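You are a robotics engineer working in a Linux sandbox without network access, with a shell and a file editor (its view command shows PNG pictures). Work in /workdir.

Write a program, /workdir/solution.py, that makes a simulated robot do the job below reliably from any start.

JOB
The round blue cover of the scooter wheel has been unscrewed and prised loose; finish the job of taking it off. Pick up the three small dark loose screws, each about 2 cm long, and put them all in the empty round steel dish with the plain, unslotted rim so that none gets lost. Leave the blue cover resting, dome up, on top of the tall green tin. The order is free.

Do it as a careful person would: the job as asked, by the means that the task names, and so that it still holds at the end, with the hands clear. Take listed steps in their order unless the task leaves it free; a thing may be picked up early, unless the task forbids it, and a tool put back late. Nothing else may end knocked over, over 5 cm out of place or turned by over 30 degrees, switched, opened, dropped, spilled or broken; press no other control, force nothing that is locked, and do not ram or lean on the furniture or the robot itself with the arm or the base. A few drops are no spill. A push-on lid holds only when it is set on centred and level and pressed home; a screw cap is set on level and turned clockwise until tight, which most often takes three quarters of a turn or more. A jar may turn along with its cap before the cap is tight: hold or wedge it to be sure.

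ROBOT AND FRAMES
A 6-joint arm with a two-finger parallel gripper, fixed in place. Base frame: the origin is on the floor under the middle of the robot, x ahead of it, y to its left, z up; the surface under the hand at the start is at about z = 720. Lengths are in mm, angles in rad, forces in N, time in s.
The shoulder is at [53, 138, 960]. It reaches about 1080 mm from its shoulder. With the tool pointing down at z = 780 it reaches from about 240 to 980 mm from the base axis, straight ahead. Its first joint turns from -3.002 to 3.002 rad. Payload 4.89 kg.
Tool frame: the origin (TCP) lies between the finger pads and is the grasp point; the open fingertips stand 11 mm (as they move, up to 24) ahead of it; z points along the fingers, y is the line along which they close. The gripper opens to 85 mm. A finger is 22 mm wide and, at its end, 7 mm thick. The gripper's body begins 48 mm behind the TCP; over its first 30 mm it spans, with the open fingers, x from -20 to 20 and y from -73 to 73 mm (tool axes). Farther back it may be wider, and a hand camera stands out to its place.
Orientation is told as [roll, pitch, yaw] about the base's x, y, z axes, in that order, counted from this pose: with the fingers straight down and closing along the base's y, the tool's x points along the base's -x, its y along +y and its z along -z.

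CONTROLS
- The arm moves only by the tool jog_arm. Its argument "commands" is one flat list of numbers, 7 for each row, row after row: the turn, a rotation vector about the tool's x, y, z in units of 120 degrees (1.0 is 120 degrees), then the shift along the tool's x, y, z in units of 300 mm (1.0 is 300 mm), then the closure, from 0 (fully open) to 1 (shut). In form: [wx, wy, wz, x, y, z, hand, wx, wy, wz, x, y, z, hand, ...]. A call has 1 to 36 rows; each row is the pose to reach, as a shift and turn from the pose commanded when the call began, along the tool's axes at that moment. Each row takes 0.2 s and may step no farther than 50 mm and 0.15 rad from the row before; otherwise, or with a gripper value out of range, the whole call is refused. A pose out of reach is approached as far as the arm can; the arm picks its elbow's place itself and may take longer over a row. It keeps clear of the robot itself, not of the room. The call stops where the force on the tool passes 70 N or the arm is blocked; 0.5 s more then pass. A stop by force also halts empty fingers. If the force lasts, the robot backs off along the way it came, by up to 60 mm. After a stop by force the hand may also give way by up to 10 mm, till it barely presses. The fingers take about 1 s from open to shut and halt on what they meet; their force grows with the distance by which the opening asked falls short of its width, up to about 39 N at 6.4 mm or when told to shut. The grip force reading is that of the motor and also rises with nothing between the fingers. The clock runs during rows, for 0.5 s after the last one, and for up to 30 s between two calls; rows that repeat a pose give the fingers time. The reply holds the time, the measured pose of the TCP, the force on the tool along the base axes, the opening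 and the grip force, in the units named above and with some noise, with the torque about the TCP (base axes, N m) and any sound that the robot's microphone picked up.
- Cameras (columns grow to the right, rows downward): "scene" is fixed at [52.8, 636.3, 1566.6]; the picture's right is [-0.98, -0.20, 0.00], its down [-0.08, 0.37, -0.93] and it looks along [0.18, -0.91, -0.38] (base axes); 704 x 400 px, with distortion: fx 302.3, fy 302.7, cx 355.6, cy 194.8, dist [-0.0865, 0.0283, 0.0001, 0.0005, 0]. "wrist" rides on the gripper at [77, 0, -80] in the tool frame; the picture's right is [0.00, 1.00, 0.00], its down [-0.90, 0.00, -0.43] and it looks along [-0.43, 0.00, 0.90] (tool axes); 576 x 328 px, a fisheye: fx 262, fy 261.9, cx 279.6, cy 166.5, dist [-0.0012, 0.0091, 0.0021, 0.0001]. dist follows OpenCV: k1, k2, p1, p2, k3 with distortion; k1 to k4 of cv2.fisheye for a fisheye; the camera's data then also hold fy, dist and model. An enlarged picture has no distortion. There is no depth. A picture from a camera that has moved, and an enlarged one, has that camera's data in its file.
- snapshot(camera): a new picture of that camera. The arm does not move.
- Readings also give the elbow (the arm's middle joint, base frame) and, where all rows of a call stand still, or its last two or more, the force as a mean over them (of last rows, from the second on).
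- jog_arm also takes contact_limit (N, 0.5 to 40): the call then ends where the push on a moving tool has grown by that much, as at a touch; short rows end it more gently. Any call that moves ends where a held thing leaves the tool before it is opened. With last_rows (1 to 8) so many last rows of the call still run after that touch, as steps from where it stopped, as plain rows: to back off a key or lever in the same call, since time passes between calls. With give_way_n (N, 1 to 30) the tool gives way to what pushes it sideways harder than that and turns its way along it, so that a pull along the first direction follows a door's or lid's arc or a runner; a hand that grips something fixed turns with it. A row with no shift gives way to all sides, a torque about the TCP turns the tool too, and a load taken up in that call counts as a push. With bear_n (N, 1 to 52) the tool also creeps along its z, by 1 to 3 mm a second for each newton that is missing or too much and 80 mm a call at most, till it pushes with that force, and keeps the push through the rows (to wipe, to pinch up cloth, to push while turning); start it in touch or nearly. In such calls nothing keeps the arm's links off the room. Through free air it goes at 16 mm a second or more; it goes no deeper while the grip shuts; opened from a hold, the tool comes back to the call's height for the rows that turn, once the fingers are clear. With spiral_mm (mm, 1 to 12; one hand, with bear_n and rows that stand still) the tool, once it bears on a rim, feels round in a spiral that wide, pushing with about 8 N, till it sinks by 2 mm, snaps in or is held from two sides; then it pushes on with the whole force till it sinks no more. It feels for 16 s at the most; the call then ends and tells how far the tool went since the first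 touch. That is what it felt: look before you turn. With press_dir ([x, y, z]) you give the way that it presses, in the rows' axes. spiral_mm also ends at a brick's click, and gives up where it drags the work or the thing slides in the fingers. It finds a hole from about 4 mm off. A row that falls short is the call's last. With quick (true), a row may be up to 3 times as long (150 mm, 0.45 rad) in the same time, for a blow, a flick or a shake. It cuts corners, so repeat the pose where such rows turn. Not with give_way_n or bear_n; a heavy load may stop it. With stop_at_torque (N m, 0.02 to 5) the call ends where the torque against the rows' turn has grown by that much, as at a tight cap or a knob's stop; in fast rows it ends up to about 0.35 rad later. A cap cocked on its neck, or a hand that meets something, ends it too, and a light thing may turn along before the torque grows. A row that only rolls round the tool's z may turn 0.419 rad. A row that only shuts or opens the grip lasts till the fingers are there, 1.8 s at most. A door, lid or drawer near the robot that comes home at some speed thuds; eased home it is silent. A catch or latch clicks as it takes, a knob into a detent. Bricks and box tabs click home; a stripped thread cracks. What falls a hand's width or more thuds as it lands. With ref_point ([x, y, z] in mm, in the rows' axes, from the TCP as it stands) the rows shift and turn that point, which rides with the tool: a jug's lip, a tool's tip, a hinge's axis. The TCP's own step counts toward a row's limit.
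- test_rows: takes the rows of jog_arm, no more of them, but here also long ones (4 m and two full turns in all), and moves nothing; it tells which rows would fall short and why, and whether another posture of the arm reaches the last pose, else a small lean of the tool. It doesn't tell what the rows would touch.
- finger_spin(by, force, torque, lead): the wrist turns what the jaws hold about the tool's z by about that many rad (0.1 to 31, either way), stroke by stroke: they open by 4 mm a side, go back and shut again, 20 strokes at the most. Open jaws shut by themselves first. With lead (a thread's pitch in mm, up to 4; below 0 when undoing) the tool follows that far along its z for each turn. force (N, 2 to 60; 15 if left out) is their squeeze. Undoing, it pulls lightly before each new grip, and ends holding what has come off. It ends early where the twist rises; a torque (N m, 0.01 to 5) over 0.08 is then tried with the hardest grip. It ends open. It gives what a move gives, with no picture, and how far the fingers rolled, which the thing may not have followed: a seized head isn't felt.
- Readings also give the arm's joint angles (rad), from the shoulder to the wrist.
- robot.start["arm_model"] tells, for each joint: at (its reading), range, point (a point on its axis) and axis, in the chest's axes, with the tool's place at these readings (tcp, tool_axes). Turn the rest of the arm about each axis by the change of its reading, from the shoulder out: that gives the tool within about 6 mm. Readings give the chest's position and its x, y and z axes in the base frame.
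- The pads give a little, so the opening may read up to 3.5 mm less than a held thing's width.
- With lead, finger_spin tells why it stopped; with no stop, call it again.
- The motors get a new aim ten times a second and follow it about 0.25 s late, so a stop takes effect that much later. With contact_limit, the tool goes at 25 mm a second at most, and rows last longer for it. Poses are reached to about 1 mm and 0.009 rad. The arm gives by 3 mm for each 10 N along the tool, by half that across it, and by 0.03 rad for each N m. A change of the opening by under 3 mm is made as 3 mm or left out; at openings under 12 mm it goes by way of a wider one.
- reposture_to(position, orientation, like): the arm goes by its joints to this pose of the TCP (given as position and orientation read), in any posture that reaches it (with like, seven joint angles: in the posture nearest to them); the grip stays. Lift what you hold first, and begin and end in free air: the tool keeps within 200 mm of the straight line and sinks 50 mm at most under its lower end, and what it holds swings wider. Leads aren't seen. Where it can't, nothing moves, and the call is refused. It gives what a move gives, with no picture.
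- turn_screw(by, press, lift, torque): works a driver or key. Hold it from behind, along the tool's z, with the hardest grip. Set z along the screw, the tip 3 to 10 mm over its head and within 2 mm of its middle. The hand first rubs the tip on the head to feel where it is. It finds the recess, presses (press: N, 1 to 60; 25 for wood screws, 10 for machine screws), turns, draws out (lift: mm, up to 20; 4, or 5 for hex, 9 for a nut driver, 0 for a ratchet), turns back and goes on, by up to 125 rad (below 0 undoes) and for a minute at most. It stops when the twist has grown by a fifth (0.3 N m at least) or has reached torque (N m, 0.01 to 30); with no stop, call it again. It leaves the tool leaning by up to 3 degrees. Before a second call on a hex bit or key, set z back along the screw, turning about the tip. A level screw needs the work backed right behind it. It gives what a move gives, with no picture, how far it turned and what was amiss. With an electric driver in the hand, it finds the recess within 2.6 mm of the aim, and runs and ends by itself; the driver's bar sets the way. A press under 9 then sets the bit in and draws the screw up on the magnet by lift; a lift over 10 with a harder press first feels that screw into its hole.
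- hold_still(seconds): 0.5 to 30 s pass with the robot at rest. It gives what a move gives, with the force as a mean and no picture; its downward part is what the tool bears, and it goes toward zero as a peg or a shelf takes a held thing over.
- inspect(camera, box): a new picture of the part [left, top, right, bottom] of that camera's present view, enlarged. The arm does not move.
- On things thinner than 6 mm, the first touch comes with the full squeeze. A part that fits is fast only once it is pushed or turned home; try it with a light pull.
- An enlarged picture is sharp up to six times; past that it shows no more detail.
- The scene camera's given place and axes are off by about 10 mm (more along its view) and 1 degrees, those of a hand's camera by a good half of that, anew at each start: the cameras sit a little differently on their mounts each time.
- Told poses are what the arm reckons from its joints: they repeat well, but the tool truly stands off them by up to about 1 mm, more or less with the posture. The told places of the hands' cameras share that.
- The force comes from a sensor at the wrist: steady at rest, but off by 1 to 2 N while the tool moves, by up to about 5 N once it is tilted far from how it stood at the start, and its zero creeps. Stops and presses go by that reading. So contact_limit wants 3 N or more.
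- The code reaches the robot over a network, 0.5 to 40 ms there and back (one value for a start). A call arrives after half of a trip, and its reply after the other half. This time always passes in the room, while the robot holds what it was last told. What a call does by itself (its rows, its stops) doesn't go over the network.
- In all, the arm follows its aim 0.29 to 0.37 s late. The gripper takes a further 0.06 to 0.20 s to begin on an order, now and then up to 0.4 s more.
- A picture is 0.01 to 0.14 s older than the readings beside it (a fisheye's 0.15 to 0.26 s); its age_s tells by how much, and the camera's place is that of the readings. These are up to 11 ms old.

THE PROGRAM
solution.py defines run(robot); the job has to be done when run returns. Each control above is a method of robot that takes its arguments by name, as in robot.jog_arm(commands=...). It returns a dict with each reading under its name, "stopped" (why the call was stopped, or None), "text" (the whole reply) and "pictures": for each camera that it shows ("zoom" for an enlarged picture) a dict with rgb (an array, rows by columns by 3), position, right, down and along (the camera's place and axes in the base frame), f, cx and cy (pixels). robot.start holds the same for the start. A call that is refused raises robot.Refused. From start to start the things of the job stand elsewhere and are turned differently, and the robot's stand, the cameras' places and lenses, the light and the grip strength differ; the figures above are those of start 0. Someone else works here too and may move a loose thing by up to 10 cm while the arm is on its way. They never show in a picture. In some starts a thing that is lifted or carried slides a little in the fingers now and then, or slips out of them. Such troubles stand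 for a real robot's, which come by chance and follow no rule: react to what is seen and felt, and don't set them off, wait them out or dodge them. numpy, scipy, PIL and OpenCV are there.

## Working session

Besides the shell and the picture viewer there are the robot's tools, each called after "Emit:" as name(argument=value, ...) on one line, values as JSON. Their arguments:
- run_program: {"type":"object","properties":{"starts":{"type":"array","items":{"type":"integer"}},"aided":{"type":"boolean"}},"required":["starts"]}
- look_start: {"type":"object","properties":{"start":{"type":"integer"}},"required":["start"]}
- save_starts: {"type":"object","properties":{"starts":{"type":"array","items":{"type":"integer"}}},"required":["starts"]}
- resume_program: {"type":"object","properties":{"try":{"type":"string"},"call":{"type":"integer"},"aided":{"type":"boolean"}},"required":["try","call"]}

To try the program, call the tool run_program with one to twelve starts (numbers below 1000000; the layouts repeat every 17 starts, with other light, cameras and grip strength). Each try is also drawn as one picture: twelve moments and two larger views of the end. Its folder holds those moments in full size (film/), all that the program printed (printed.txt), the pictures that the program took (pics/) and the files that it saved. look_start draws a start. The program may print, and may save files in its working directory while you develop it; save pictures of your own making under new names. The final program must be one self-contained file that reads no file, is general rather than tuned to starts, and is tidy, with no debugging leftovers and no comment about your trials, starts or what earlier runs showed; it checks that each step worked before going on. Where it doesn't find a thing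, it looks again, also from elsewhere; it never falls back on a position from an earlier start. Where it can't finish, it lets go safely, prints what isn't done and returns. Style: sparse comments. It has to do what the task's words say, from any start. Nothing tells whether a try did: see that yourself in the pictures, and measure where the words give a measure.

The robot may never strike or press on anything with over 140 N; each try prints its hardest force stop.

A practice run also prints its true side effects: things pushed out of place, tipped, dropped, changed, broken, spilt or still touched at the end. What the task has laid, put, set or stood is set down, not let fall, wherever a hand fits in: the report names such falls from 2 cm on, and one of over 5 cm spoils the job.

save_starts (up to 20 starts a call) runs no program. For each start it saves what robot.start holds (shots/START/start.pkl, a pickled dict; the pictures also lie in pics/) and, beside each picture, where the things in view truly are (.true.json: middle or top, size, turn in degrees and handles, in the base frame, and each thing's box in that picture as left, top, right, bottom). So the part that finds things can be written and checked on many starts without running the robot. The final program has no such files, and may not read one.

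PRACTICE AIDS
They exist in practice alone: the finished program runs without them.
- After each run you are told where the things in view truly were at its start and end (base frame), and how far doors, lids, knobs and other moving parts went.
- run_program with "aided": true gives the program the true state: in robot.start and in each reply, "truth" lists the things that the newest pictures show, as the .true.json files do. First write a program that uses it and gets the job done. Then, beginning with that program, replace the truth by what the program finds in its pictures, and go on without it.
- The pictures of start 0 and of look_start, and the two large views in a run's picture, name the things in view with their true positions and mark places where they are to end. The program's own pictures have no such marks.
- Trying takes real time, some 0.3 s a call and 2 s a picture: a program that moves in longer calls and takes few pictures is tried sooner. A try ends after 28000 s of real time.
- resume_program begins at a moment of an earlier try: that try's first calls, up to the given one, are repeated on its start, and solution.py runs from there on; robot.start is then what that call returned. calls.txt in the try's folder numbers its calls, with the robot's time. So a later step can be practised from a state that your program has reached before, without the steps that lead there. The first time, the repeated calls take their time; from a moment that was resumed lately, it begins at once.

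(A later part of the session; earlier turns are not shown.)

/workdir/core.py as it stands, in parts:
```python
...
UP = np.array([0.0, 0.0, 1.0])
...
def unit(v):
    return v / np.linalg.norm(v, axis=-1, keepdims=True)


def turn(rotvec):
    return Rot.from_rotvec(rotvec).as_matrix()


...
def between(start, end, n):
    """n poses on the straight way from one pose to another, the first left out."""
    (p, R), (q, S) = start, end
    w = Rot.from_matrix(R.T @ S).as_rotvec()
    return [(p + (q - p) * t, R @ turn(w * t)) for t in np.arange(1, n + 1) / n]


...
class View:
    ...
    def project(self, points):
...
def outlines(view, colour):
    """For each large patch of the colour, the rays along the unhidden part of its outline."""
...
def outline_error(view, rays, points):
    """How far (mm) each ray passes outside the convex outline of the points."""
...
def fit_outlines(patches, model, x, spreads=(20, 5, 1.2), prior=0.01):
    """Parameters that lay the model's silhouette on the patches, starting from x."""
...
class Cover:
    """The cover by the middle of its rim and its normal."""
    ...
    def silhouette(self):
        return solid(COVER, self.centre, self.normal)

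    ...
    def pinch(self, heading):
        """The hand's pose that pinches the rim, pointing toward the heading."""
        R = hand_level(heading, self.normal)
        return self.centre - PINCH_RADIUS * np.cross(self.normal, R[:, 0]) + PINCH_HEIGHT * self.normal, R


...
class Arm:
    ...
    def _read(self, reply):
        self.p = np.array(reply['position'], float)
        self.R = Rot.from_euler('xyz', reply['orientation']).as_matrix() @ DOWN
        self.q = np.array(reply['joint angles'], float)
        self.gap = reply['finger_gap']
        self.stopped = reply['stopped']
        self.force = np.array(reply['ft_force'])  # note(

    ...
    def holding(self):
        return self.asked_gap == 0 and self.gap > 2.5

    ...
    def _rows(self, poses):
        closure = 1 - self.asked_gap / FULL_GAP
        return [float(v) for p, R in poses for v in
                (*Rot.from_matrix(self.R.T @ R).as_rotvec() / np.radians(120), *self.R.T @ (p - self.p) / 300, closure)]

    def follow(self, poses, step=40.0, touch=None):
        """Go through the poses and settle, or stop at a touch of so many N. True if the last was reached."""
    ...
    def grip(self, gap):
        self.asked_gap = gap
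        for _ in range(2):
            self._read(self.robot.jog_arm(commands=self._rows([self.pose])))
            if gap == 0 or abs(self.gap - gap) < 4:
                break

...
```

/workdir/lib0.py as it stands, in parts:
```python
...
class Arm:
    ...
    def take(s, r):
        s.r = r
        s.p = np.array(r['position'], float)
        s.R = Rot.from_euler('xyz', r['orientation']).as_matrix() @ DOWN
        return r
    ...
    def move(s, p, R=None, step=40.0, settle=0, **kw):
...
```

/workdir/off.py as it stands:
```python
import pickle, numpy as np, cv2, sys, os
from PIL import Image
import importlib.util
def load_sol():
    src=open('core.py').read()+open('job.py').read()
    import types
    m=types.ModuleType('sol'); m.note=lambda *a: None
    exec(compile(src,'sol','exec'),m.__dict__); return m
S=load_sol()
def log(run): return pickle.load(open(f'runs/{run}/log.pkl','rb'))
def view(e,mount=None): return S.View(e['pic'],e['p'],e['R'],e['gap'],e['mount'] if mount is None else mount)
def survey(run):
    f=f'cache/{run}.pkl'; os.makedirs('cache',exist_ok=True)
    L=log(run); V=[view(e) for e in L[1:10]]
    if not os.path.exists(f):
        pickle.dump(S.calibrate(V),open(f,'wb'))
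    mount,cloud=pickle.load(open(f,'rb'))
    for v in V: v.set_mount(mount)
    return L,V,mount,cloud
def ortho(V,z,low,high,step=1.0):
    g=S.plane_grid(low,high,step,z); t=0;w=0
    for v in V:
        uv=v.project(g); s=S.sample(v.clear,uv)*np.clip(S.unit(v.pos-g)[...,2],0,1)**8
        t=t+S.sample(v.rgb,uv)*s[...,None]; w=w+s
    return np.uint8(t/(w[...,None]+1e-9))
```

Emit:
run_program(starts=[100,101,102,103,104,105,106,107,108,109,110,111])

```text
start 100: the program ran to its end; ended at 343 s after 193 calls; force stops 0; side effects: none; picture: runs/025_start100/film.png
truly, at the start (base frame, mm): cover screw middle [844.0, 106.0, 860.0], turned -108.0 degrees; steel parts dish middle [555.0, 118.0, 741.0], turned 126.0 degrees; cover screw middle [844.0, 237.0, 860.0], turned 170.0 degrees; cover screw middle [901.0, 90.0, 860.0], turned -175.0 degrees; wheel cover middle [500.0, -240.0, 824.0], turned -90.0 degrees; grease tin middle [516.0, -649.0, 809.0], turned -91.0 degrees; spark plug middle [791.0, 351.0, 926.0], turned -90.0 degrees
truly, at the end (base frame, mm): cover screw middle [546.0, 146.0, 744.0], turned -93.0 degrees; steel parts dish middle [555.0, 118.0, 741.0], turned 126.0 degrees; cover screw middle [528.0, 99.0, 739.0], turned -112.0 degrees; cover screw middle [584.0, 117.0, 744.0], turned -169.0 degrees; wheel cover middle [521.0, -665.0, 902.0], turned -30.0 degrees; grease tin middle [517.0, -660.0, 809.0], turned -91.0 degrees; scooter wheel middle [620.0, -300.0, 767.0], turned -90.0 degrees
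Done: the screws are in the dish and the cover rests on the tin.

start 101: the program ran to its end; ended at 228 s after 115 calls; force stops 0; side effects: none; picture: runs/025_start101/film.png
truly, at the start (base frame, mm): cover screw middle [940.0, 137.0, 860.0], turned 62.0 degrees; steel parts dish middle [646.0, -2.0, 741.0], turned -94.0 degrees; cover screw middle [855.0, 46.0, 860.0], turned 11.0 degrees; wheel cover middle [500.0, -290.0, 824.0], turned -90.0 degrees; grease tin middle [509.0, -691.0, 809.0], turned 89.0 degrees; scooter wheel middle [620.0, -350.0, 767.0], turned -90.0 degrees
truly, at the end (base frame, mm): cover screw middle [635.0, 24.0, 744.0], turned 52.0 degrees; steel parts dish middle [646.0, -2.0, 741.0], turned -94.0 degrees; cover screw middle [621.0, -19.0, 744.0], turned 9.0 degrees; cover screw middle [675.0, -2.0, 744.0], turned 68.0 degrees; wheel cover middle [509.0, -691.0, 901.0], turned -90.0 degrees; grease tin middle [509.0, -691.0, 809.0], turned 89.0 degrees; scooter wheel middle [620.0, -350.0, 767.0], turned -90.0 degrees
Done: the screws are in the dish and the cover rests on the tin.

start 102: the program ran to its end; ended at 236 s after 131 calls; force stops 0; side effects: none; picture: runs/025_start102/film.png
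truly, at the start (base frame, mm): cover screw middle [908.0, -9.0, 860.0], turned 138.0 degrees; steel parts dish middle [649.0, -28.0, 741.0], turned -17.0 degrees; cover screw middle [897.0, 60.0, 860.0], turned -153.0 degrees; cover screw middle [838.0, 124.0, 860.0], turned -54.0 degrees; wheel cover middle [500.0, -290.0, 824.0], turned -90.0 degrees; grease tin middle [510.0, -752.0, 809.0], turned -175.0 degrees; scooter wheel middle [620.0, -350.0, 767.0], turned -90.0 degrees
truly, at the end (base frame, mm): cover screw middle [625.0, -48.0, 739.0], turned 91.0 degrees; steel parts dish middle [649.0, -28.0, 741.0], turned -17.0 degrees; cover screw middle [637.0, -3.0, 744.0], turned -164.0 degrees; cover screw middle [679.0, -28.0, 744.0], turned -53.0 degrees; wheel cover middle [508.0, -755.0, 901.0], turned -90.0 degrees; grease tin middle [510.0, -752.0, 809.0], turned -175.0 degrees; scooter wheel middle [620.0, -350.0, 767.0], turned -90.0 degrees
Done: the screws are in the dish and the cover rests on the tin.

start 103: the program ran to its end; ended at 210 s after 116 calls; force stops 0; side effects: none; picture: runs/025_start103/film.png
truly, at the start (base frame, mm): cover screw middle [863.0, 184.0, 860.0], turned -118.0 degrees; steel parts dish middle [569.0, 51.0, 741.0], turned 177.0 degrees; wheel cover middle [500.0, -290.0, 824.0], turned -90.0 degrees; grease tin middle [511.0, -729.0, 809.0], turned 96.0 degrees; spark plug middle [791.0, 301.0, 926.0], turned -90.0 degrees
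truly, at the end (base frame, mm): cover screw middle [544.0, 34.0, 744.0], turned 177.0 degrees; steel parts dish middle [569.0, 51.0, 741.0], turned 177.0 degrees; cover screw middle [599.0, 52.0, 744.0], turned 110.0 degrees; cover screw middle [560.0, 77.0, 744.0], turned -165.0 degrees; wheel cover middle [508.0, -734.0, 902.0], turned -92.0 degrees; grease tin middle [511.0, -729.0, 809.0], turned 96.0 degrees; scooter wheel middle [620.0, -350.0, 767.0], turned -90.0 degrees
Done: the screws are in the dish and the cover rests on the tin.

start 104: the program ran to its end; ended at 213 s after 116 calls; force stops 0; side effects: none; picture: runs/025_start104/film.png
truly, at the start (base frame, mm): steel parts dish middle [578.0, -19.0, 741.0], turned 87.0 degrees; wheel cover middle [500.0, -290.0, 824.0], turned -90.0 degrees; grease tin middle [549.0, -753.0, 809.0], turned -1.0 degrees; scooter wheel middle [620.0, -350.0, 767.0], turned -90.0 degrees
truly, at the end (base frame, mm): cover screw middle [566.0, 8.0, 744.0], turned 143.0 degrees; steel parts dish middle [578.0, -19.0, 741.0], turned 87.0 degrees; cover screw middle [554.0, -37.0, 744.0], turned 64.0 degrees; cover screw middle [608.0, -21.0, 744.0], turned -39.0 degrees; wheel cover middle [551.0, -752.0, 901.0], turned -89.0 degrees; grease tin middle [549.0, -753.0, 809.0], turned -1.0 degrees; scooter wheel middle [620.0, -350.0, 767.0], turned -90.0 degrees
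truly, parts that move: wheel axle turns from 0 (shut) to 360 (open) degrees: 0 at the start, 0 to 0 on the way, 0 at the end
Done: the screws are in the dish and the cover rests on the tin.

start 105: the program ran to its end; ended at 221 s after 126 calls; force stops 0; side effects: none; picture: runs/025_start105/film.png
truly, at the start (base frame, mm): steel parts dish middle [741.0, -1.0, 741.0], turned 24.0 degrees; cover screw middle [881.0, -69.0, 860.0], turned -123.0 degrees; cover screw middle [879.0, 66.0, 860.0], turned -97.0 degrees; wheel cover middle [500.0, -340.0, 824.0], turned -90.0 degrees; grease tin middle [505.0, -755.0, 809.0], turned -92.0 degrees
truly, at the end (base frame, mm): cover screw middle [731.0, 28.0, 744.0], turned -79.0 degrees; steel parts dish middle [741.0, -1.0, 741.0], turned 24.0 degrees; cover screw middle [716.0, -18.0, 744.0], turned -118.0 degrees; cover screw middle [772.0, 0.0, 744.0], turned -103.0 degrees; wheel cover middle [505.0, -756.0, 901.0], turned -87.0 degrees; grease tin middle [505.0, -755.0, 809.0], turned -92.0 degrees; scooter wheel middle [620.0, -400.0, 767.0], turned -90.0 degrees
Done: the screws are in the dish and the cover rests on the tin.

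start 106: the program ran to its end; ended at 252 s after 136 calls; force stops 0; side effects: none; picture: runs/025_start106/film.png
truly, at the start (base frame, mm): cover screw middle [869.0, 27.0, 860.0], turned 151.0 degrees; steel parts dish middle [739.0, 76.0, 741.0], turned -174.0 degrees; wheel cover middle [500.0, -290.0, 824.0], turned -90.0 degrees; grease tin middle [507.0, -672.0, 809.0], turned 179.0 degrees; spark plug middle [791.0, 301.0, 926.0], turned -90.0 degrees
truly, at the end (base frame, mm): cover screw middle [770.0, 77.0, 744.0], turned 155.0 degrees; steel parts dish middle [739.0, 76.0, 741.0], turned -174.0 degrees; cover screw middle [729.0, 105.0, 744.0], turned 116.0 degrees; cover screw middle [717.0, 60.0, 739.0], turned -83.0 degrees; wheel cover middle [504.0, -672.0, 901.0], turned -90.0 degrees; grease tin middle [507.0, -672.0, 809.0], turned 179.0 degrees; scooter wheel middle [620.0, -350.0, 767.0], turned -90.0 degrees
truly, parts that move: wheel axle turns from 0 (shut) to 360 (open) degrees: 0 at the start, 0 to 0 on the way, 0 at the end
Done: the screws are in the dish and the cover rests on the tin.

start 107: the program ran to its end; ended at 241 s after 131 calls; force stops 0; side effects: none; picture: runs/025_start107/film.png
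truly, at the start (base frame, mm): cover screw middle [943.0, 92.0, 860.0], turned -151.0 degrees; steel parts dish middle [783.0, 1.0, 741.0], turned -69.0 degrees; cover screw middle [896.0, 76.0, 860.0], turned -46.0 degrees; wheel cover middle [550.0, -290.0, 824.0], turned -90.0 degrees; grease tin middle [568.0, -685.0, 809.0], turned -2.0 degrees
truly, at the end (base frame, mm): cover screw middle [815.0, 1.0, 744.0], turned -135.0 degrees; steel parts dish middle [783.0, 1.0, 741.0], turned -69.0 degrees; cover screw middle [781.0, 28.0, 739.0], turned -93.0 degrees; cover screw middle [755.0, -1.0, 739.0], turned 77.0 degrees; wheel cover middle [574.0, -700.0, 903.0], turned -91.0 degrees; grease tin middle [568.0, -685.0, 809.0], turned -2.0 degrees; scooter wheel middle [670.0, -350.0, 767.0], turned -90.0 degrees
Done: the screws are in the dish and the cover rests on the tin.

start 108: the program ran to its end; ended at 215 s after 118 calls; force stops 0; side effects: none; picture: runs/025_start108/film.png
truly, at the start (base frame, mm): steel parts dish middle [535.0, 33.0, 741.0], turned 78.0 degrees; cover screw middle [834.0, 120.0, 860.0], turned -133.0 degrees; wheel cover middle [500.0, -340.0, 824.0], turned -90.0 degrees; grease tin middle [550.0, -750.0, 809.0], turned -90.0 degrees; scooter wheel middle [620.0, -400.0, 767.0], turned -90.0 degrees
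truly, at the end (base frame, mm): cover screw middle [525.0, 62.0, 744.0], turned 143.0 degrees; steel parts dish middle [535.0, 33.0, 741.0], turned 78.0 degrees; cover screw middle [511.0, 15.0, 744.0], turned -127.0 degrees; cover screw middle [565.0, 32.0, 744.0], turned 109.0 degrees; wheel cover middle [549.0, -752.0, 901.0], turned -90.0 degrees; grease tin middle [550.0, -750.0, 809.0], turned -90.0 degrees; scooter wheel middle [620.0, -400.0, 767.0], turned -90.0 degrees
Done: the screws are in the dish and the cover rests on the tin.

start 109: the program ran to its end; ended at 200 s after 110 calls; force stops 0; side effects: none; picture: runs/025_start109/film.png
truly, at the start (base frame, mm): cover screw middle [953.0, -94.0, 860.0], turned -115.0 degrees; steel parts dish middle [694.0, -67.0, 741.0], turned 4.0 degrees; cover screw middle [978.0, 95.0, 860.0], turned 61.0 degrees; cover screw middle [919.0, -74.0, 860.0], turned -176.0 degrees; wheel cover middle [550.0, -340.0, 824.0], turned -90.0 degrees; grease tin middle [578.0, -715.0, 809.0], turned 92.0 degrees; spark plug middle [841.0, 251.0, 926.0], turned -90.0 degrees
truly, at the end (base frame, mm): cover screw middle [722.0, -67.0, 744.0], turned -114.0 degrees; steel parts dish middle [694.0, -67.0, 741.0], turned 4.0 degrees; cover screw middle [682.0, -40.0, 744.0], turned 48.0 degrees; cover screw middle [659.0, -69.0, 739.0], turned -93.0 degrees; wheel cover middle [577.0, -721.0, 902.0], turned -89.0 degrees; grease tin middle [578.0, -715.0, 809.0], turned 92.0 degrees; scooter wheel middle [670.0, -400.0, 767.0], turned -90.0 degrees
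truly, parts that move: wheel axle turns from 0 (shut) to 360 (open) degrees: 0 at the start, 0 to 0 on the way, 0 at the end
Done: the screws are in the dish and the cover rests on the tin.

start 110: the program ran to its end; ended at 246 s after 135 calls; force stops 0; side effects: none; picture: runs/025_start110/film.png
truly, at the start (base frame, mm): cover screw middle [923.0, 130.0, 860.0], turned 16.0 degrees; steel parts dish middle [793.0, 65.0, 741.0], turned 161.0 degrees; cover screw middle [893.0, 161.0, 860.0], turned -134.0 degrees; cover screw middle [916.0, -21.0, 860.0], turned 169.0 degrees; wheel cover middle [550.0, -290.0, 824.0], turned -90.0 degrees; grease tin middle [554.0, -713.0, 809.0], turned -10.0 degrees; scooter wheel middle [670.0, -350.0, 767.0], turned -90.0 degrees; screwdriver middle [924.0, -185.0, 865.0], turned 6.0 degrees
truly, at the end (base frame, mm): cover screw middle [766.0, 47.0, 739.0], turned -48.0 degrees; steel parts dish middle [793.0, 65.0, 741.0], turned 161.0 degrees; cover screw middle [784.0, 92.0, 744.0], turned -135.0 degrees; cover screw middle [823.0, 65.0, 744.0], turned 174.0 degrees; wheel cover middle [554.0, -712.0, 901.0], turned -90.0 degrees; grease tin middle [554.0, -713.0, 809.0], turned -10.0 degrees; scooter wheel middle [670.0, -350.0, 767.0], turned -90.0 degrees
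Done: the screws are in the dish and the cover rests on the tin.

start 111: the program ran to its end; ended at 242 s after 132 calls; force stops 0; side effects: none; picture: runs/025_start111/film.png
truly, at the start (base frame, mm): steel parts dish middle [710.0, -62.0, 741.0], turned -7.0 degrees; wheel cover middle [450.0, -340.0, 824.0], turned -90.0 degrees; grease tin middle [498.0, -768.0, 809.0], turned 177.0 degrees; scooter wheel middle [570.0, -400.0, 767.0], turned -90.0 degrees
truly, at the end (base frame, mm): cover screw middle [698.0, -35.0, 744.0], turned 8.0 degrees; steel parts dish middle [710.0, -62.0, 741.0], turned -7.0 degrees; cover screw middle [738.0, -61.0, 744.0], turned -157.0 degrees; cover screw middle [707.0, -76.0, 739.0], turned 99.0 degrees; wheel cover middle [497.0, -770.0, 901.0], turned -86.0 degrees; grease tin middle [498.0, -768.0, 809.0], turned 177.0 degrees; scooter wheel middle [570.0, -400.0, 767.0], turned -90.0 degrees
Done: the screws are in the dish and the cover rests on the tin.
```

```bash
cd /workdir && python3 summ.py 025; sed -n '/stored 3/,$p' runs/025_start100/notes.txt | cut -c1-190
```

```text
 100 c0.86S g11.5 =1/1 c0.83S g11.3 =2/2 c0.84S g11.5 t SLIP@151.1[713.6 181.3 896.5] =2/2 c0.64L g11.5 =3/3 | P4.3 h4.8 TOUCH@261.3 R[17.5 -21.0 173.1]0.11 | P4.3 h4.8 h4.8 TOUCH@298.2 R[18.0 -15.3 173.8]0.10 | P4.3 h4.3 TOUCH@333.8 R[3.8 -3.8 172.3]0.05
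 101 c0.86S g11.5 t =1/1 c0.85S g11.5 =2/2 c0.87S g11.5 t =3/3 | P4.4 h4.4 R[0.5 0.8 170.7]0.01
 102 c0.86S HOVER0.30 c0.90S g11.5 =1/1 c0.88S g11.5 =2/2 c0.74L g11.5 =3/3 | P4.5 h4.5 R[-1.4 -1.7 172.0]0.05
 103 c0.92S g11.2 =1/1 c0.89S g11.6 =2/2 c0.89S g11.6 =3/3 | P4.4 h4.4 R[-1.4 -4.9 171.0]0.06
 104 c0.89S g11.5 =1/1 c0.89S g11.5 =2/2 c0.88S g11.5 =3/3 | P4.3 h4.3 R[2.6 1.7 170.9]0.05
 105 c0.25L c0.88S g11.5 =1/1 c0.89S g11.5 =2/2 c0.91S g11.5 =3/3 | P4.5 h4.5 R[0.4 -0.3 170.6]0.01
 106 c0.85S g11.9 =1/1 c0.85S g0.0 c0.91S g11.6 =2/2 c0.75L g11.6 =3/3 | P4.3 h4.3 R[-1.3 -0.6 169.0]0.05
 107 c0.85S HOVER0.20 c0.87S g11.7 =1/1 c0.84S g11.7 =2/2 c0.70L g11.7 =3/3 | P4.5 h4.5 TOUCH@230.2 R[5.6 -14.0 173.2]0.08
 108 c0.85S g11.3 =1/1 c0.85S g11.6 =2/2 c0.89S g11.6 =3/3 | P4.3 h4.3 R[-0.4 -1.3 171.0]0.05
 109 c0.89S g11.5 =1/1 c0.84S g11.5 =2/2 c0.87S g11.5 SLIP@148.8[668.8 -85.4 873.2] =3/3 | P4.4 h4.4 TOUCH@189.6 R[-0.9 -4.9 172.2]0.06
 110 c0.87S g11.5 =1/1 c0.86S g0.0 c0.88S g11.5 =2/2 c0.73L g11.5 =3/3 | P4.4 h4.4 R[0.8 0.3 169.8]0.02
 111 c0.91S HOVER0.16 c0.90S g11.6 =1/1 c0.82S g11.6 =2/2 c0.68L g11.6 =3/3 | P4.8 h4.8 R[-0.5 -1.9 171.1]0.05
 225.9 #38 stored 3 3
 225.9 #38 result [-15.7 411.0 94.6] -76.42 0.03
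 225.9 #38 headings ((8.42, -0.95), (8.24, -1.00), (6.98, -1.05), (5.77, -1.10))
 240.7 #40 blue [501.4 -232.9 811.1 -3.3 5.8] (227, 2, 2)
 240.7 #40 headings ((8.57, -0.95), (7.37, -1.00), (6.70, -0.90), (6.15, -1.05))
 251.4 #40 at rim -0.95 [0.151 -0.093 -0.387]
 252.8 #40 pinched 4.30
 257.6 #41 held [519.1 -648.4 972.9] [0.065 -0.064 0.996] 4.80
 257.6 #41 green [518.3 -650.9] (175, 1, 1)
 261.3 #41 short [448.0 -563.1 892.3] [448.2 -563.3 896.5] stopped in row 6: the force on the tool changed by as much as was asked; th [-2.300 1.600 -1.000]
 261.3 #41 seated [518.2 -650.8 894.6] 4.30
 270.9 #43 blue [534.3 -671.3 892.1 7.1 -8.9] (333, 2, 2)
 270.9 #43 green [516.8 -650.4] (205, 2, 2)
 270.9 #43 result [17.5 -21.0 173.1] 2.12 0.11
 270.9 #43 headings ((0.86, -1.55), (0.42, -1.50), (0.39, -1.45), (0.06, -1.65))
 277.3 #45 blue [534.1 -670.9 892.0 7.4 -9.0] (363, 2, 2)
 277.3 #45 headings ((0.68, -1.45), (0.66, -1.55), (0.42, -1.50), (0.08, -1.40))
 287.8 #45 at rim -1.45 [-0.940 0.856 0.079]
 290.1 #45 pinched 4.30
 292.6 #46 held [516.5 -648.2 971.3] [0.031 -0.076 0.997] 4.80
 292.6 #46 green [517.6 -659.6] (140, 1, 1)
 294.4 #47 held [517.4 -659.8 979.3] [-0.002 -0.001 1.000] 4.80
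 294.4 #47 green [517.6 -660.4] (135, 1, 1)
 298.2 #47 short [466.7 -560.2 892.3] [466.7 -560.8 896.6] stopped in row 6: the force on the tool changed by as much as was asked; th [-2.300 1.800 -1.400]
 298.2 #47 seated [517.7 -660.6 893.5] 4.80
 308.4 #49 blue [535.7 -676.2 892.7 7.0 -7.0] (341, 2, 2)
 308.4 #49 green [517.7 -660.9] (209, 2, 2)
 308.4 #49 result [18.0 -15.3 173.8] 2.76 0.10
 308.4 #49 headings ((1.55, -1.65), (1.33, -1.70), (0.95, -1.00), (0.89, -1.15))
 314.9 #51 blue [535.1 -675.7 892.8 7.1 -7.3] (366, 2, 2)
 314.9 #51 headings ((2.30, -1.65), (1.70, -1.70), (1.17, -1.55), (1.08, -1.60))
 325.8 #51 at rim -1.65 [0.561 1.252 -0.120]
 327.2 #51 pinched 4.30
 330.3 #52 held [518.1 -660.6 984.2] [-0.003 0.031 1.000] 4.30
 330.3 #52 green [518.1 -660.1] (152, 1, 1)
 333.8 #52 short [467.1 -560.7 892.3] [467.0 -561.2 898.9] stopped in row 5: the force on the tool changed by as much as was asked; th [-1.900 1.600 -2.000]
 333.8 #52 seated [517.8 -661.0 895.7] 4.30
 343.4 #54 blue [521.2 -664.8 891.3 3.4 -4.2] (351, 2, 2)
 343.4 #54 green [517.5 -661.0] (153, 2, 2)
 343.4 #54 result [3.8 -3.8 172.3] 1.33 0.05
 343.4 #54 cpu 59.41
```

View /workdir/runs/025_start100/film.png

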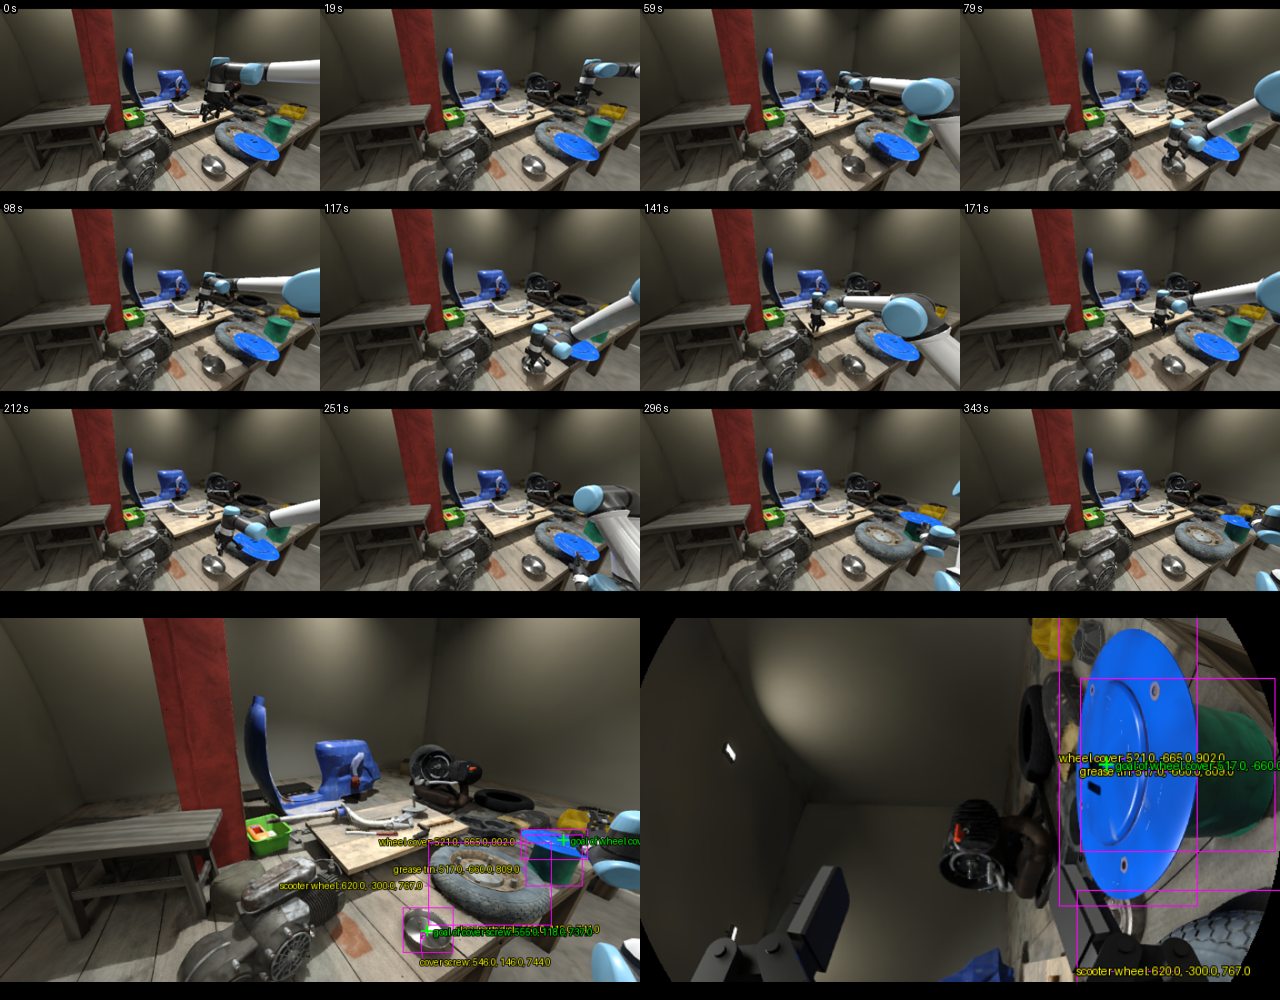

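```bash
cd /workdir && cat > t23.py <<'E'
from off import *
import re,glob
def held_cases(run):
    L=log(run); N=open(f'runs/{run}/notes.txt').read().split('\n'); out=[]; last=None
    for l in N:
        w=l.split()
        if len(w)<3: continue
        vs=[np.array(list(map(float,v.split()))) for v in re.findall(r'\[([-\d. ]*?)\]',l)]
        if w[2]=='held': last=dict(i=int(w[1][1:]),c=vs[0],n=vs[1],gap=float(w[-1]))
        if w[2]=='seated' and last: last['seat']=vs[0]
        if w[2]=='blue' and last and 'seat' in last and vs:
            last['after']=vs[0]; last['view']=view(L[last['i']]); out.append(last); last=None
    return out
if __name__=='__main__':
    ims=[]
    for run,k in (('025_start100',0),('025_start100',1),('025_start107',0),('025_start101',0)):
        h=held_cases(run)[k]; v=h['view']; im=cv2.resize(v.rgb,None,fx=2,fy=2,interpolation=cv2.INTER_CUBIC)
        P=S.Cover(h['c'],h['n']).silhouette(); hull=cv2.convexHull(np.int32((v.project(P)+0.25)*2*16))
        cv2.polylines(im,[hull],True,(255,255,0),1,shift=4)
        ims.append(im[:,380:780]); print(run,h['after'][:3]-h['seat'],h['n'],h['gap'],v.tool.round(2)[:,2])
    Image.fromarray(np.hstack(ims)).save('v/a.png')
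E
python3 t23.py
```

```text
025_start100 [ 16.1 -20.5  -2.5] [ 0.065 -0.064  0.996] 4.8 [ 0.62 -0.78  0.07]
025_start100 [ 18.  -15.6  -0.8] [-0.002 -0.001  1.   ] 4.8 [ 0.45 -0.88  0.16]
025_start107 [  5.3 -12.7  -3.2] [-0.016  0.021  1.   ] 4.5 [ 0.62 -0.78  0.08]
025_start101 [ 0.2  0.3 -1.4] [-0.02   0.035  0.999] 4.4 [ 0.54 -0.84  0.08]
```

View /workdir/v/a.png

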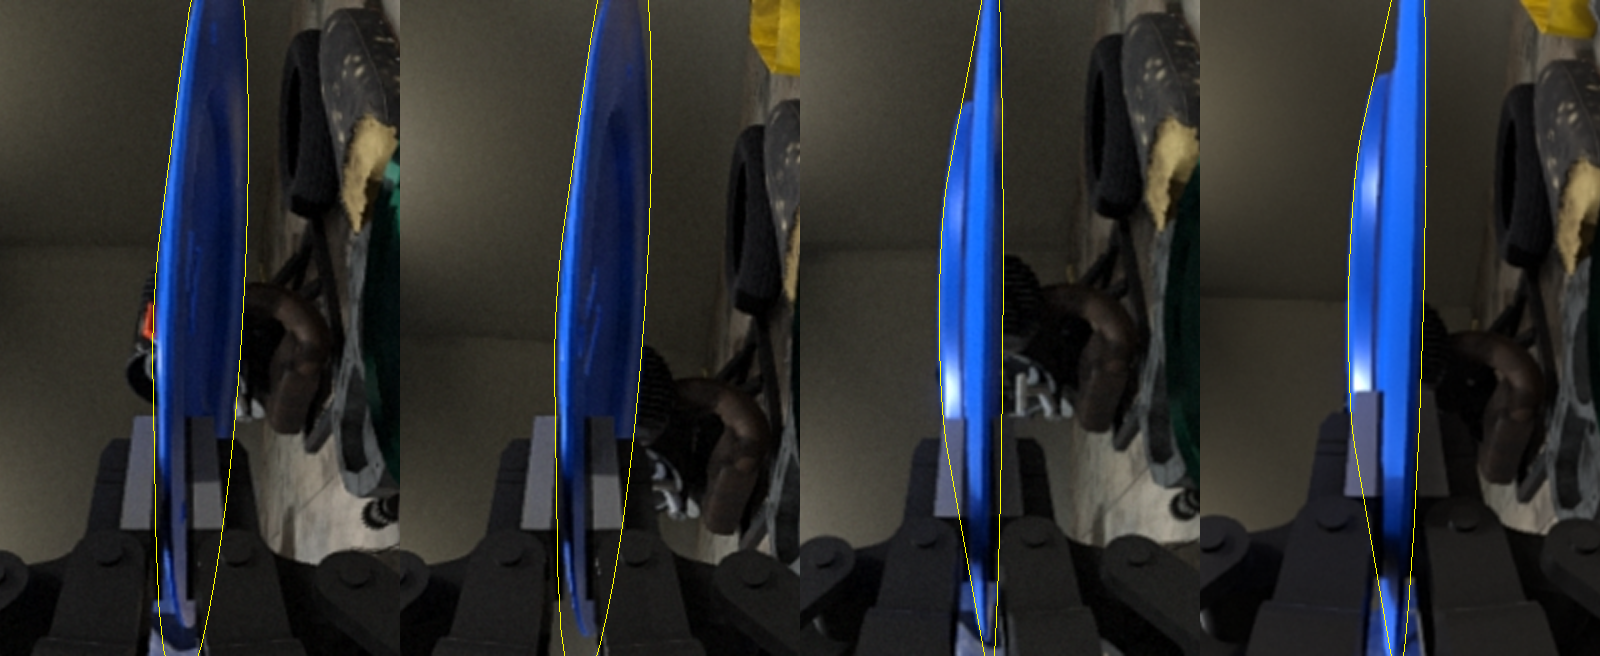

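```bash
cd /workdir && awk '$2>249 && $2<262' runs/025_start100/calls.txt | tr '\n' ';'; sed -n 20,60p lib0.py
cat > exp4.py <<'E'


def note(*a): pass
TILT = 0.0
def run(robot):
    arm = Arm(robot); arm.asked_gap = 0.0
    def rep(tag, r):
        d = [x for x in r.get('truth') or [] if x['name'] == 'wheel cover']
        s = f"{tag} t{r['time']} gap{r['finger_gap']} F{np.round(arm.R.T @ r['ft_force'], 2)} M{np.round(arm.R.T @ r['moment'], 3)}"
        if d: s += f" c{np.round((np.array(d[0]['centre']) - arm.p) @ arm.R)} tilt{d[0].get('tilt')}"
        print(s)
    rep('pinched', robot.start)
    p0, R0 = arm.pose
    R = R0 @ turn([0, 0, 0]); up = turn(TILT * unit(np.cross(R0[:, 2], UP)))
    for k, (dz, t) in enumerate(((8, 0), (50, 0.4), (110, 1), (170, 1), (170, 1), (170, 1), (170, 0), (170, 0))):
        S = turn(t * TILT * unit(np.cross(R0[:, 2], UP))) @ R0
        way = between(arm.pose, (p0 + dz * UP + [0, -40 * max(k - 2, 0), 0], S), 2)
        r = robot.jog_arm(commands=arm._rows(way)); arm._read(r); rep(k, r)
    for k in range(3):
        r = robot.hold_still(seconds=0.6); arm._read(r); rep('still', r)
E
cat core.py exp4.py > solution.py
```

```text
130 251.4 s jog_arm;131 252.8 s jog_arm;132 257.6 s jog_arm;133 257.7 s snapshot;134 259.7 s jog_arm;135 261.3 s jog_arm;        w = Rot.from_matrix(s.R.T @ R).as_rotvec()
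        n = int(max(1, np.ceil(np.linalg.norm(d)/step), np.ceil(np.linalg.norm(w)/turn)))
        return [list(w*k/n/(2*np.pi/3)) + list(d*k/n/300) + [s.closure] for k in range(1, n+1)]
    def move(s, p, R=None, step=40.0, settle=0, **kw):
        R = s.R if R is None else R
        while True:
            rows = s.rows(p, R, step); rows += rows[-1:]*settle
            r = s.take(s.robot.jog_arm(commands=[float(v) for row in rows[:36] for v in row], **kw))
            if len(rows) <= 36 or r['stopped']: break
        if r['stopped'] or np.linalg.norm(s.p-p)>4: print('  move t=',r['time'], np.round(p,1), '->', s.p, str(r['stopped'])[:90], r['ft_force'], r['finger_gap'])
        for l in r['text'].split('\n'):
            if 'sound' in l or 'hear' in l: print('  ',l,[k for k in r])
        return r
    def grip(s, c):
        s.closure = c
        r = s.take(s.robot.jog_arm(commands=[0.0]*6+[float(c)]))
        return r
    def snap(s, box=None, cam='wrist', tag=''):
        r = s.robot.snapshot(camera=cam) if box is None else s.robot.inspect(camera=cam, box=box)
        pic = r['pictures'][cam if box is None else 'zoom']
        s.log.append(dict(pic=pic, p=s.p, R=s.R, truth=r.get('truth'), tag=tag, gap=s.r['finger_gap']))
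        return pic
class Kin:
    def __init__(s, start):
        m = start['arm_model']
        A = np.array(start['chest axes']).T; c = np.array(start['chest position'])
        s.at = np.array(m['at']); s.lo, s.hi = np.array(m['range']).T
        s.pt = np.array(m['point']) @ A.T + c; s.ax = np.array(m['axis']) @ A.T
        s.tcp = A @ m['tcp'] + c; s.R = A @ np.array(m['tool_axes']).T
        s.free = np.flatnonzero(s.hi > s.lo)
    def fk(s, q):
        R = np.eye(3); t = np.zeros(3); pts=[]; axs=[]
        for i in s.free:
            pts.append(R @ s.pt[i] + t); axs.append(R @ s.ax[i])
            Q = Rot.from_rotvec(s.ax[i]*(q[i]-s.at[i])).as_matrix()
            t = R @ (s.pt[i]-Q @ s.pt[i]) + t; R = R @ Q
        return R @ s.tcp + t, R @ s.R, np.array(pts), np.array(axs)
    def ik(s, p, R, q):
        q = np.array(q, float)
        for _ in range(80):
            fp, fR, pts, axs = s.fk(q)
```

Emit:
resume_program(try="025_start100", call=131, aided=true)

```text
start 100: the program crashed; ended at 253 s after 0 calls; force stops 0; side effects: cover is still touched; picture: runs/026_start100/film.png
truly, at the start (base frame, mm): cover screw middle [844.0, 106.0, 860.0], turned -108.0 degrees; steel parts dish middle [555.0, 118.0, 741.0], turned 126.0 degrees; cover screw middle [844.0, 237.0, 860.0], turned 170.0 degrees; cover screw middle [901.0, 90.0, 860.0], turned -175.0 degrees; wheel cover middle [500.0, -240.0, 824.0], turned -90.0 degrees; grease tin middle [516.0, -649.0, 809.0], turned -91.0 degrees; spark plug middle [791.0, 351.0, 926.0], turned -90.0 degrees
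truly, at the end (base frame, mm): cover screw middle [546.0, 146.0, 744.0], turned -93.0 degrees; steel parts dish middle [555.0, 118.0, 741.0], turned 126.0 degrees; wheel cover middle [499.0, -239.0, 827.0], turned -90.0 degrees; grease tin middle [516.0, -649.0, 809.0], turned -91.0 degrees; scooter wheel middle [620.0, -300.0, 767.0], turned -90.0 degrees; screwdriver middle [874.0, -135.0, 865.0], turned 6.0 degrees
Traceback (most recent call last):
  File "solution.py", line 814, in run
    arm = Arm(robot); arm.asked_gap = 0.0
  File "solution.py", line 702, in __init__
    self.view = View(robot.start['pictures']['wrist'], self.p, self.R, self.gap, self.mount)
                     ~~~~~~~~~~~~~~~~~~~~~~~^^^^^^^^^
KeyError: 'wrist'
```

```bash
cd /workdir && cat > exp4.py <<'E'


TILT = 0.0
def run(robot):
    a = Arm(robot); a.closure = 1.0
    def rep(tag):
        r = a.r
        d = [x for x in r.get('truth') or [] if x['name'] == 'wheel cover']
        s = f"{tag} t{r['time']} gap{r['finger_gap']} F{np.round(r['ft_force'], 2)} M{np.round(r['moment'], 3)}"
        if d: s += f" c{np.round((np.array(d[0]['centre']) - a.p) @ a.R)} tilt{d[0].get('tilt')}"
        print(s)
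    rep('pinched')
    p0, R0 = a.p.copy(), a.R.copy()
    axis = np.cross(R0[:, 2], [0, 0, 1.0]); axis /= np.linalg.norm(axis)
    for k, (dz, t) in enumerate(((8, 0), (50, 0.4), (110, 1), (170, 1), (170, 1), (170, 1), (170, 1), (170, 0), (170, 0))):
        a.move(p0 + [0, -40 * max(k - 2, 0), dz], Rot.from_rotvec(t * TILT * axis).as_matrix() @ R0, step=35); rep(k)
    for k in range(3):
        a.take(robot.hold_still(seconds=0.6)); rep('still')
E
cat lib0.py exp4.py > solution.py
```

```text
(no output)
```

Emit:
resume_program(try="025_start100", call=131, aided=true)

```text
start 100: the program ran to its end; ended at 267 s after 12 calls; force stops 0; side effects: cover is still touched; picture: runs/027_start100/film.png
truly, at the start (base frame, mm): cover screw middle [844.0, 106.0, 860.0], turned -108.0 degrees; steel parts dish middle [555.0, 118.0, 741.0], turned 126.0 degrees; cover screw middle [844.0, 237.0, 860.0], turned 170.0 degrees; cover screw middle [901.0, 90.0, 860.0], turned -175.0 degrees; wheel cover middle [500.0, -240.0, 824.0], turned -90.0 degrees; grease tin middle [516.0, -649.0, 809.0], turned -91.0 degrees; spark plug middle [791.0, 351.0, 926.0], turned -90.0 degrees
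truly, at the end (base frame, mm): cover screw middle [546.0, 146.0, 744.0], turned -93.0 degrees; steel parts dish middle [555.0, 118.0, 741.0], turned 126.0 degrees; wheel cover middle [500.0, -479.0, 996.0], turned -90.0 degrees; grease tin middle [516.0, -649.0, 809.0], turned -91.0 degrees; scooter wheel middle [620.0, -300.0, 767.0], turned -90.0 degrees
pinched t252.8 gap4.3 F[-2.9  2.7  3.2] M[ 0.3  -0.14  0.22] c[  6.  -2. 117.] tilt5
0 t253.6 gap4.3 F[-2.4  2.1 -3.7] M[0.39 0.41 0.07] c[  6.  -2. 118.] tilt4
1 t255.6 gap4.3 F[-2.6  1.9 -3.7] M[0.39 0.42 0.1 ] c[  6.  -2. 117.] tilt6
2 t256.6 gap4.3 F[-2.5  1.6 -3.6] M[0.39 0.4  0.12] c[  5.  -1. 118.] tilt5
3 t257.8 gap4.3 F[-2.8  1.9 -3.9] M[0.37 0.39 0.11] c[  5.  -2. 117.] tilt5
4 t258.8 gap4.3 F[-2.7  2.  -3.8] M[0.39 0.42 0.1 ] c[  5.  -1. 117.] tilt5
5 t259.8 gap4.3 F[-2.6  2.2 -3.6] M[0.42 0.42 0.08] c[  6.  -1. 117.] tilt5
6 t261.7 gap4.3 F[-2.6  2.  -3.5] M[0.41 0.42 0.12] c[  6.  -2. 117.] tilt5
7 t262.7 gap4.3 F[-2.1  1.9 -3.6] M[0.42 0.44 0.11] c[  6.  -1. 117.] tilt5
8 t263.8 gap4.3 F[-2.2  2.  -3.4] M[0.43 0.45 0.06] c[  6.  -1. 118.] tilt4
still t264.9 gap4.3 F[-2.4  2.3 -3.4] M[0.44 0.45 0.06] c[  5.  -1. 117.] tilt4
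still t266.0 gap4.3 F[-2.3  2.2 -3.4] M[0.43 0.44 0.05] c[  5.  -1. 117.] tilt4
still t267.1 gap4.3 F[-2.6  2.  -3.4] M[0.42 0.45 0.1 ] c[  5.  -1. 117.] tilt4
```

```bash
cd /workdir && cat > t24.py <<'E'
from t23 import *
def fit(view,prior):
    R=view.tool; p0,R0=S.Cover(np.zeros(3)).pinch(0.0); c=view.tcp+R@(R0.T@-p0); n=R@(R0.T@S.UP)
    def tipped(x):
        swing=S.turn(np.r_[x[:2],0]/100)
        return S.Cover(view.tcp+swing@(c+x[2]*prior*R[:,2]-view.tcp),swing@n)
    base=S.Cover(c,n)
    patches=[p for p in S.outlines(view,'blue') if np.median(abs(S.outline_error(*p,base.silhouette())))<25]
    x=S.fit_outlines(patches,lambda x:tipped(x).silhouette(),np.zeros(3),(6,1.2),0.3)
    e=np.concatenate([S.outline_error(*p,tipped(x).silhouette()) for p in patches])
    return x[2]*prior,np.median(abs(e)),len(e)
rows=[]
for d in sorted(glob.glob('runs/02[15]_*')+glob.glob('runs/017_*')+glob.glob('runs/016_*')):
    for h in held_cases(d[5:]):
        v=h['view']; true=(h['after'][:2]-h['seat'][:2])@S.unit(v.tool[:2,2])
        rows.append((true,d[5:],[np.round(fit(v,pr),1) for pr in (3,)]))
for r in sorted(rows,key=lambda r:r[0]): print(f'{r[0]:5.1f}',r[1][-3:],*r[2],end=' | ')
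E
python3 t24.py
```

```text
 -1.0 t51 [ 12.1   0.2 131. ] |  -0.9 t61 [ -6.2   0.3 132. ] |  -0.7 t53 [ -3.7   0.2 141. ] |  -0.7 t32 [ 14.1   0.3 136. ] |  -0.6 106 [ -4.2   0.3 138. ] |  -0.5 t58 [ 10.8   0.2 138. ] |  -0.5 t55 [ 10.6   0.3 147. ] |  -0.4 t39 [ -9.    0.3 135. ] |  -0.3 t67 [  0.7   0.2 139. ] |  -0.2 t49 [  3.4   0.2 138. ] |  -0.2 102 [9.90e+00 1.00e-01 1.34e+02] |  -0.2 t46 [ 11.4   0.2 145. ] |  -0.1 101 [ 10.6   0.2 135. ] |  -0.1 110 [  2.8   0.2 131. ] |  -0.1 t60 [  8.7   0.2 141. ] |  -0.0 t43 [ -6.3   0.2 139. ] |   0.0 t41 [-10.1   0.4 139. ] |   0.0 t50 [-14.2   0.3 142. ] |   0.0 104 [-11.6   0.2 139. ] |   0.1 t45 [ -3.9   0.3 144. ] |   0.2 t38 [ -5.5   0.3 140. ] |   0.4 t63 [ -3.7   0.4 139. ] |   0.4 t37 [-11.    0.3 139. ] |   0.5 105 [  4.2   0.2 144. ] |   0.6 t52 [ -8.1   0.3 142. ] |   0.8 111 [ -9.9   0.2 138. ] |   1.0 108 [ 19.9   0.2 140. ] |   1.4 t40 [  6.1   0.2 141. ] |   1.9 t48 [-12.2   0.3 146. ] |   2.8 103 [ -5.8   0.3 135. ] |   4.3 t44 [ -8.    0.4 138. ] |   4.4 109 [ -8.7   0.4 136. ] |   4.6 t57 [ -5.8   0.2 138. ] |   4.6 t42 [-12.1   0.4 143. ] |   4.7 t64 [  8.2   0.2 143. ] |   4.9 100 [ -2.    0.3 143. ] |   5.3 t54 [  2.5   0.2 142. ] |   5.4 t59 [ 15.3   0.3 142. ] |   5.6 t65 [ -2.8   0.2 140. ] |   5.6 t56 [ 10.4   0.3 148. ] |   5.7 t36 [ -5.3   0.3 134. ] |   6.0 t66 [  3.    0.3 145. ] |   6.9 t33 [ -0.2   0.2 146. ] |   7.1 t62 [ 11.8   0.2 138. ] |   7.2 t34 [  7.2   0.2 138. ] |   9.5 t35 [  0.9   0.2 132. ] |  12.6 t47 [  2.5   0.3 153. ] |  13.2 107 [ -9.    0.2 146. ] |  22.1 100 [ 12.9   0.4 159. ] |  26.1 100 [  5.1   0.2 147. ] | 
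```

```bash
cd /workdir && cat > exp4.py <<'E'


def note(*a): pass
TILT, STEP = 0.0, 35.0
def run(robot):
    arm = Arm.__new__(Arm); arm.robot = robot; arm.asked_gap = 0.0; last = {}
    rd = arm._read
    def read(r): rd(r); last['r'] = r
    arm._read = read; read(robot.start)
    def rep(tag):
        r = last['r']
        d = [x for x in r.get('truth') or [] if x['name'] == 'wheel cover']
        s = f"{tag} t{r['time']} gap{r['finger_gap']} {r['stopped']}"
        if d: s += f" c{np.round((np.array(d[0]['centre']) - arm.p) @ arm.R)} tilt{d[0].get('tilt')}"
        print(s)
    rep('pinched')
    goal = Cover([516, -649, 981.0]).pinch(-0.9)
    lifted = (arm.p + 50 * UP, arm.R)
    p, R = between(lifted, goal, 4)[0]
    tip = lambda R, t: turn(t * TILT * unit(np.cross(R[:, 2], UP))) @ R
    arm.follow([(arm.p + 8 * UP, arm.R), (lifted[0], tip(arm.R, 0.5)), (np.r_[p[:2], goal[0][2]], tip(R, 1)), (goal[0], tip(goal[1], 1))], STEP); rep('over')
    arm.move(*goal); rep('level')
    arm.move(goal[0] - 60 * UP, step=20); rep('down')
E
cat core.py exp4.py > solution.py
```

```text
(no output)
```

Emit:
resume_program(try="025_start100", call=131, aided=true)

```text
start 100: the program ran to its end; ended at 260 s after 3 calls; force stops 0; side effects: cover is still touched; picture: runs/028_start100/film.png
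truly, at the start (base frame, mm): cover screw middle [844.0, 106.0, 860.0], turned -108.0 degrees; steel parts dish middle [555.0, 118.0, 741.0], turned 126.0 degrees; cover screw middle [844.0, 237.0, 860.0], turned 170.0 degrees; cover screw middle [901.0, 90.0, 860.0], turned -175.0 degrees; wheel cover middle [500.0, -240.0, 824.0], turned -90.0 degrees; grease tin middle [516.0, -649.0, 809.0], turned -91.0 degrees; spark plug middle [791.0, 351.0, 926.0], turned -90.0 degrees
truly, at the end (base frame, mm): cover screw middle [546.0, 146.0, 744.0], turned -93.0 degrees; steel parts dish middle [555.0, 118.0, 741.0], turned 126.0 degrees; wheel cover middle [517.0, -658.0, 934.0], turned -87.0 degrees; grease tin middle [516.0, -649.0, 809.0], turned -91.0 degrees; scooter wheel middle [620.0, -300.0, 767.0], turned -90.0 degrees; clutch cover middle [606.0, -867.0, 740.0], turned -90.0 degrees
pinched t252.8 gap4.3 None c[  6.  -2. 117.] tilt5
over t257.3 gap4.3 None c[  4.  -1. 120.] tilt1
level t258.5 gap4.3 None c[  4.  -1. 120.] tilt1
down t260.3 gap4.3 None c[  5.  -1. 120.] tilt1
```

```bash
cd /workdir && cat > exp4.py <<'E'


def note(*a): pass
def run(robot):
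    arm = Arm.__new__(Arm); arm.robot = robot; arm.asked_gap = 0.0; last = {}
    rd = arm._read
    def read(r): rd(r); last['r'] = r
    arm._read = read; read(robot.start)
    def where():
        d = [x for x in last['r'].get('truth') or [] if x['name'] == 'wheel cover']
        return (np.array(d[0]['centre']) - arm.p) @ arm.R if d else np.full(3, np.nan)
    home = arm.pose; c0 = where(); out = {}
    for k in range(36):
        TILT = (0.0, 0.25)[k % 2]
        home = arm.pose; before = where()
        goal = Cover([516, -649, 981.0]).pinch(-0.9)
        lifted = (arm.p + 50 * UP, arm.R)
        p, R = between(lifted, goal, 4)[0]
        tip = lambda R, t: turn(t * TILT * unit(np.cross(R[:, 2], UP))) @ R
        way = [(arm.p + 8 * UP, arm.R), (lifted[0], tip(arm.R, 0.5)), (np.r_[p[:2], goal[0][2]], tip(R, 1)), (goal[0], tip(goal[1], 1))]
        ok = arm.follow(way, 35.0); a = where()
        arm.follow(way[2:0:-1] + [(home[0] + 12 * UP, home[1])], 35.0); b = where()
        out.setdefault(TILT, []).append(f'{a[2] - before[2]:.0f}/{b[2] - a[2]:.0f}' + ('' if ok else '!'))
        if not arm.holding(): print('lost', k); break
        slide = b[2] - c0[2]
        arm.move(home[0] - slide * home[1][:, 2], home[1], 8.0)
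        arm.grip(14.0)
        if abs(slide) > 2: arm.move(home[0], home[1], 8.0)
        arm.grip(0.0)
    for k, v in out.items(): print(k, ' '.join(v))
E
cat core.py exp4.py > solution.py
```

```text
(no output)
```

Emit:
resume_program(try="025_start100", call=131, aided=true)

```text
start 100: the program ran to its end; ended at 451 s after 77 calls; force stops 0; side effects: cover tipped; cover on the floor; cover was dropped, not set down; picture: runs/029_start100/film.png
truly, at the start (base frame, mm): cover screw middle [844.0, 106.0, 860.0], turned -108.0 degrees; steel parts dish middle [555.0, 118.0, 741.0], turned 126.0 degrees; cover screw middle [844.0, 237.0, 860.0], turned 170.0 degrees; cover screw middle [901.0, 90.0, 860.0], turned -175.0 degrees; wheel cover middle [500.0, -240.0, 824.0], turned -90.0 degrees; grease tin middle [516.0, -649.0, 809.0], turned -91.0 degrees; spark plug middle [791.0, 351.0, 926.0], turned -90.0 degrees
truly, at the end (base frame, mm): cover screw middle [546.0, 146.0, 744.0], turned -93.0 degrees; steel parts dish middle [555.0, 118.0, 741.0], turned 126.0 degrees; grease tin middle [516.0, -649.0, 809.0], turned -91.0 degrees; scooter wheel middle [620.0, -300.0, 767.0], turned -90.0 degrees; screwdriver middle [874.0, -135.0, 865.0], turned 6.0 degrees
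lost 13
0.0 0/0 3/-0 -0/3 1/5 4/0 -1/1 -1/8
0.25 0/-9 -6/-0 -11/1 0/-1 -7/0 0/-6 -2/-316
```

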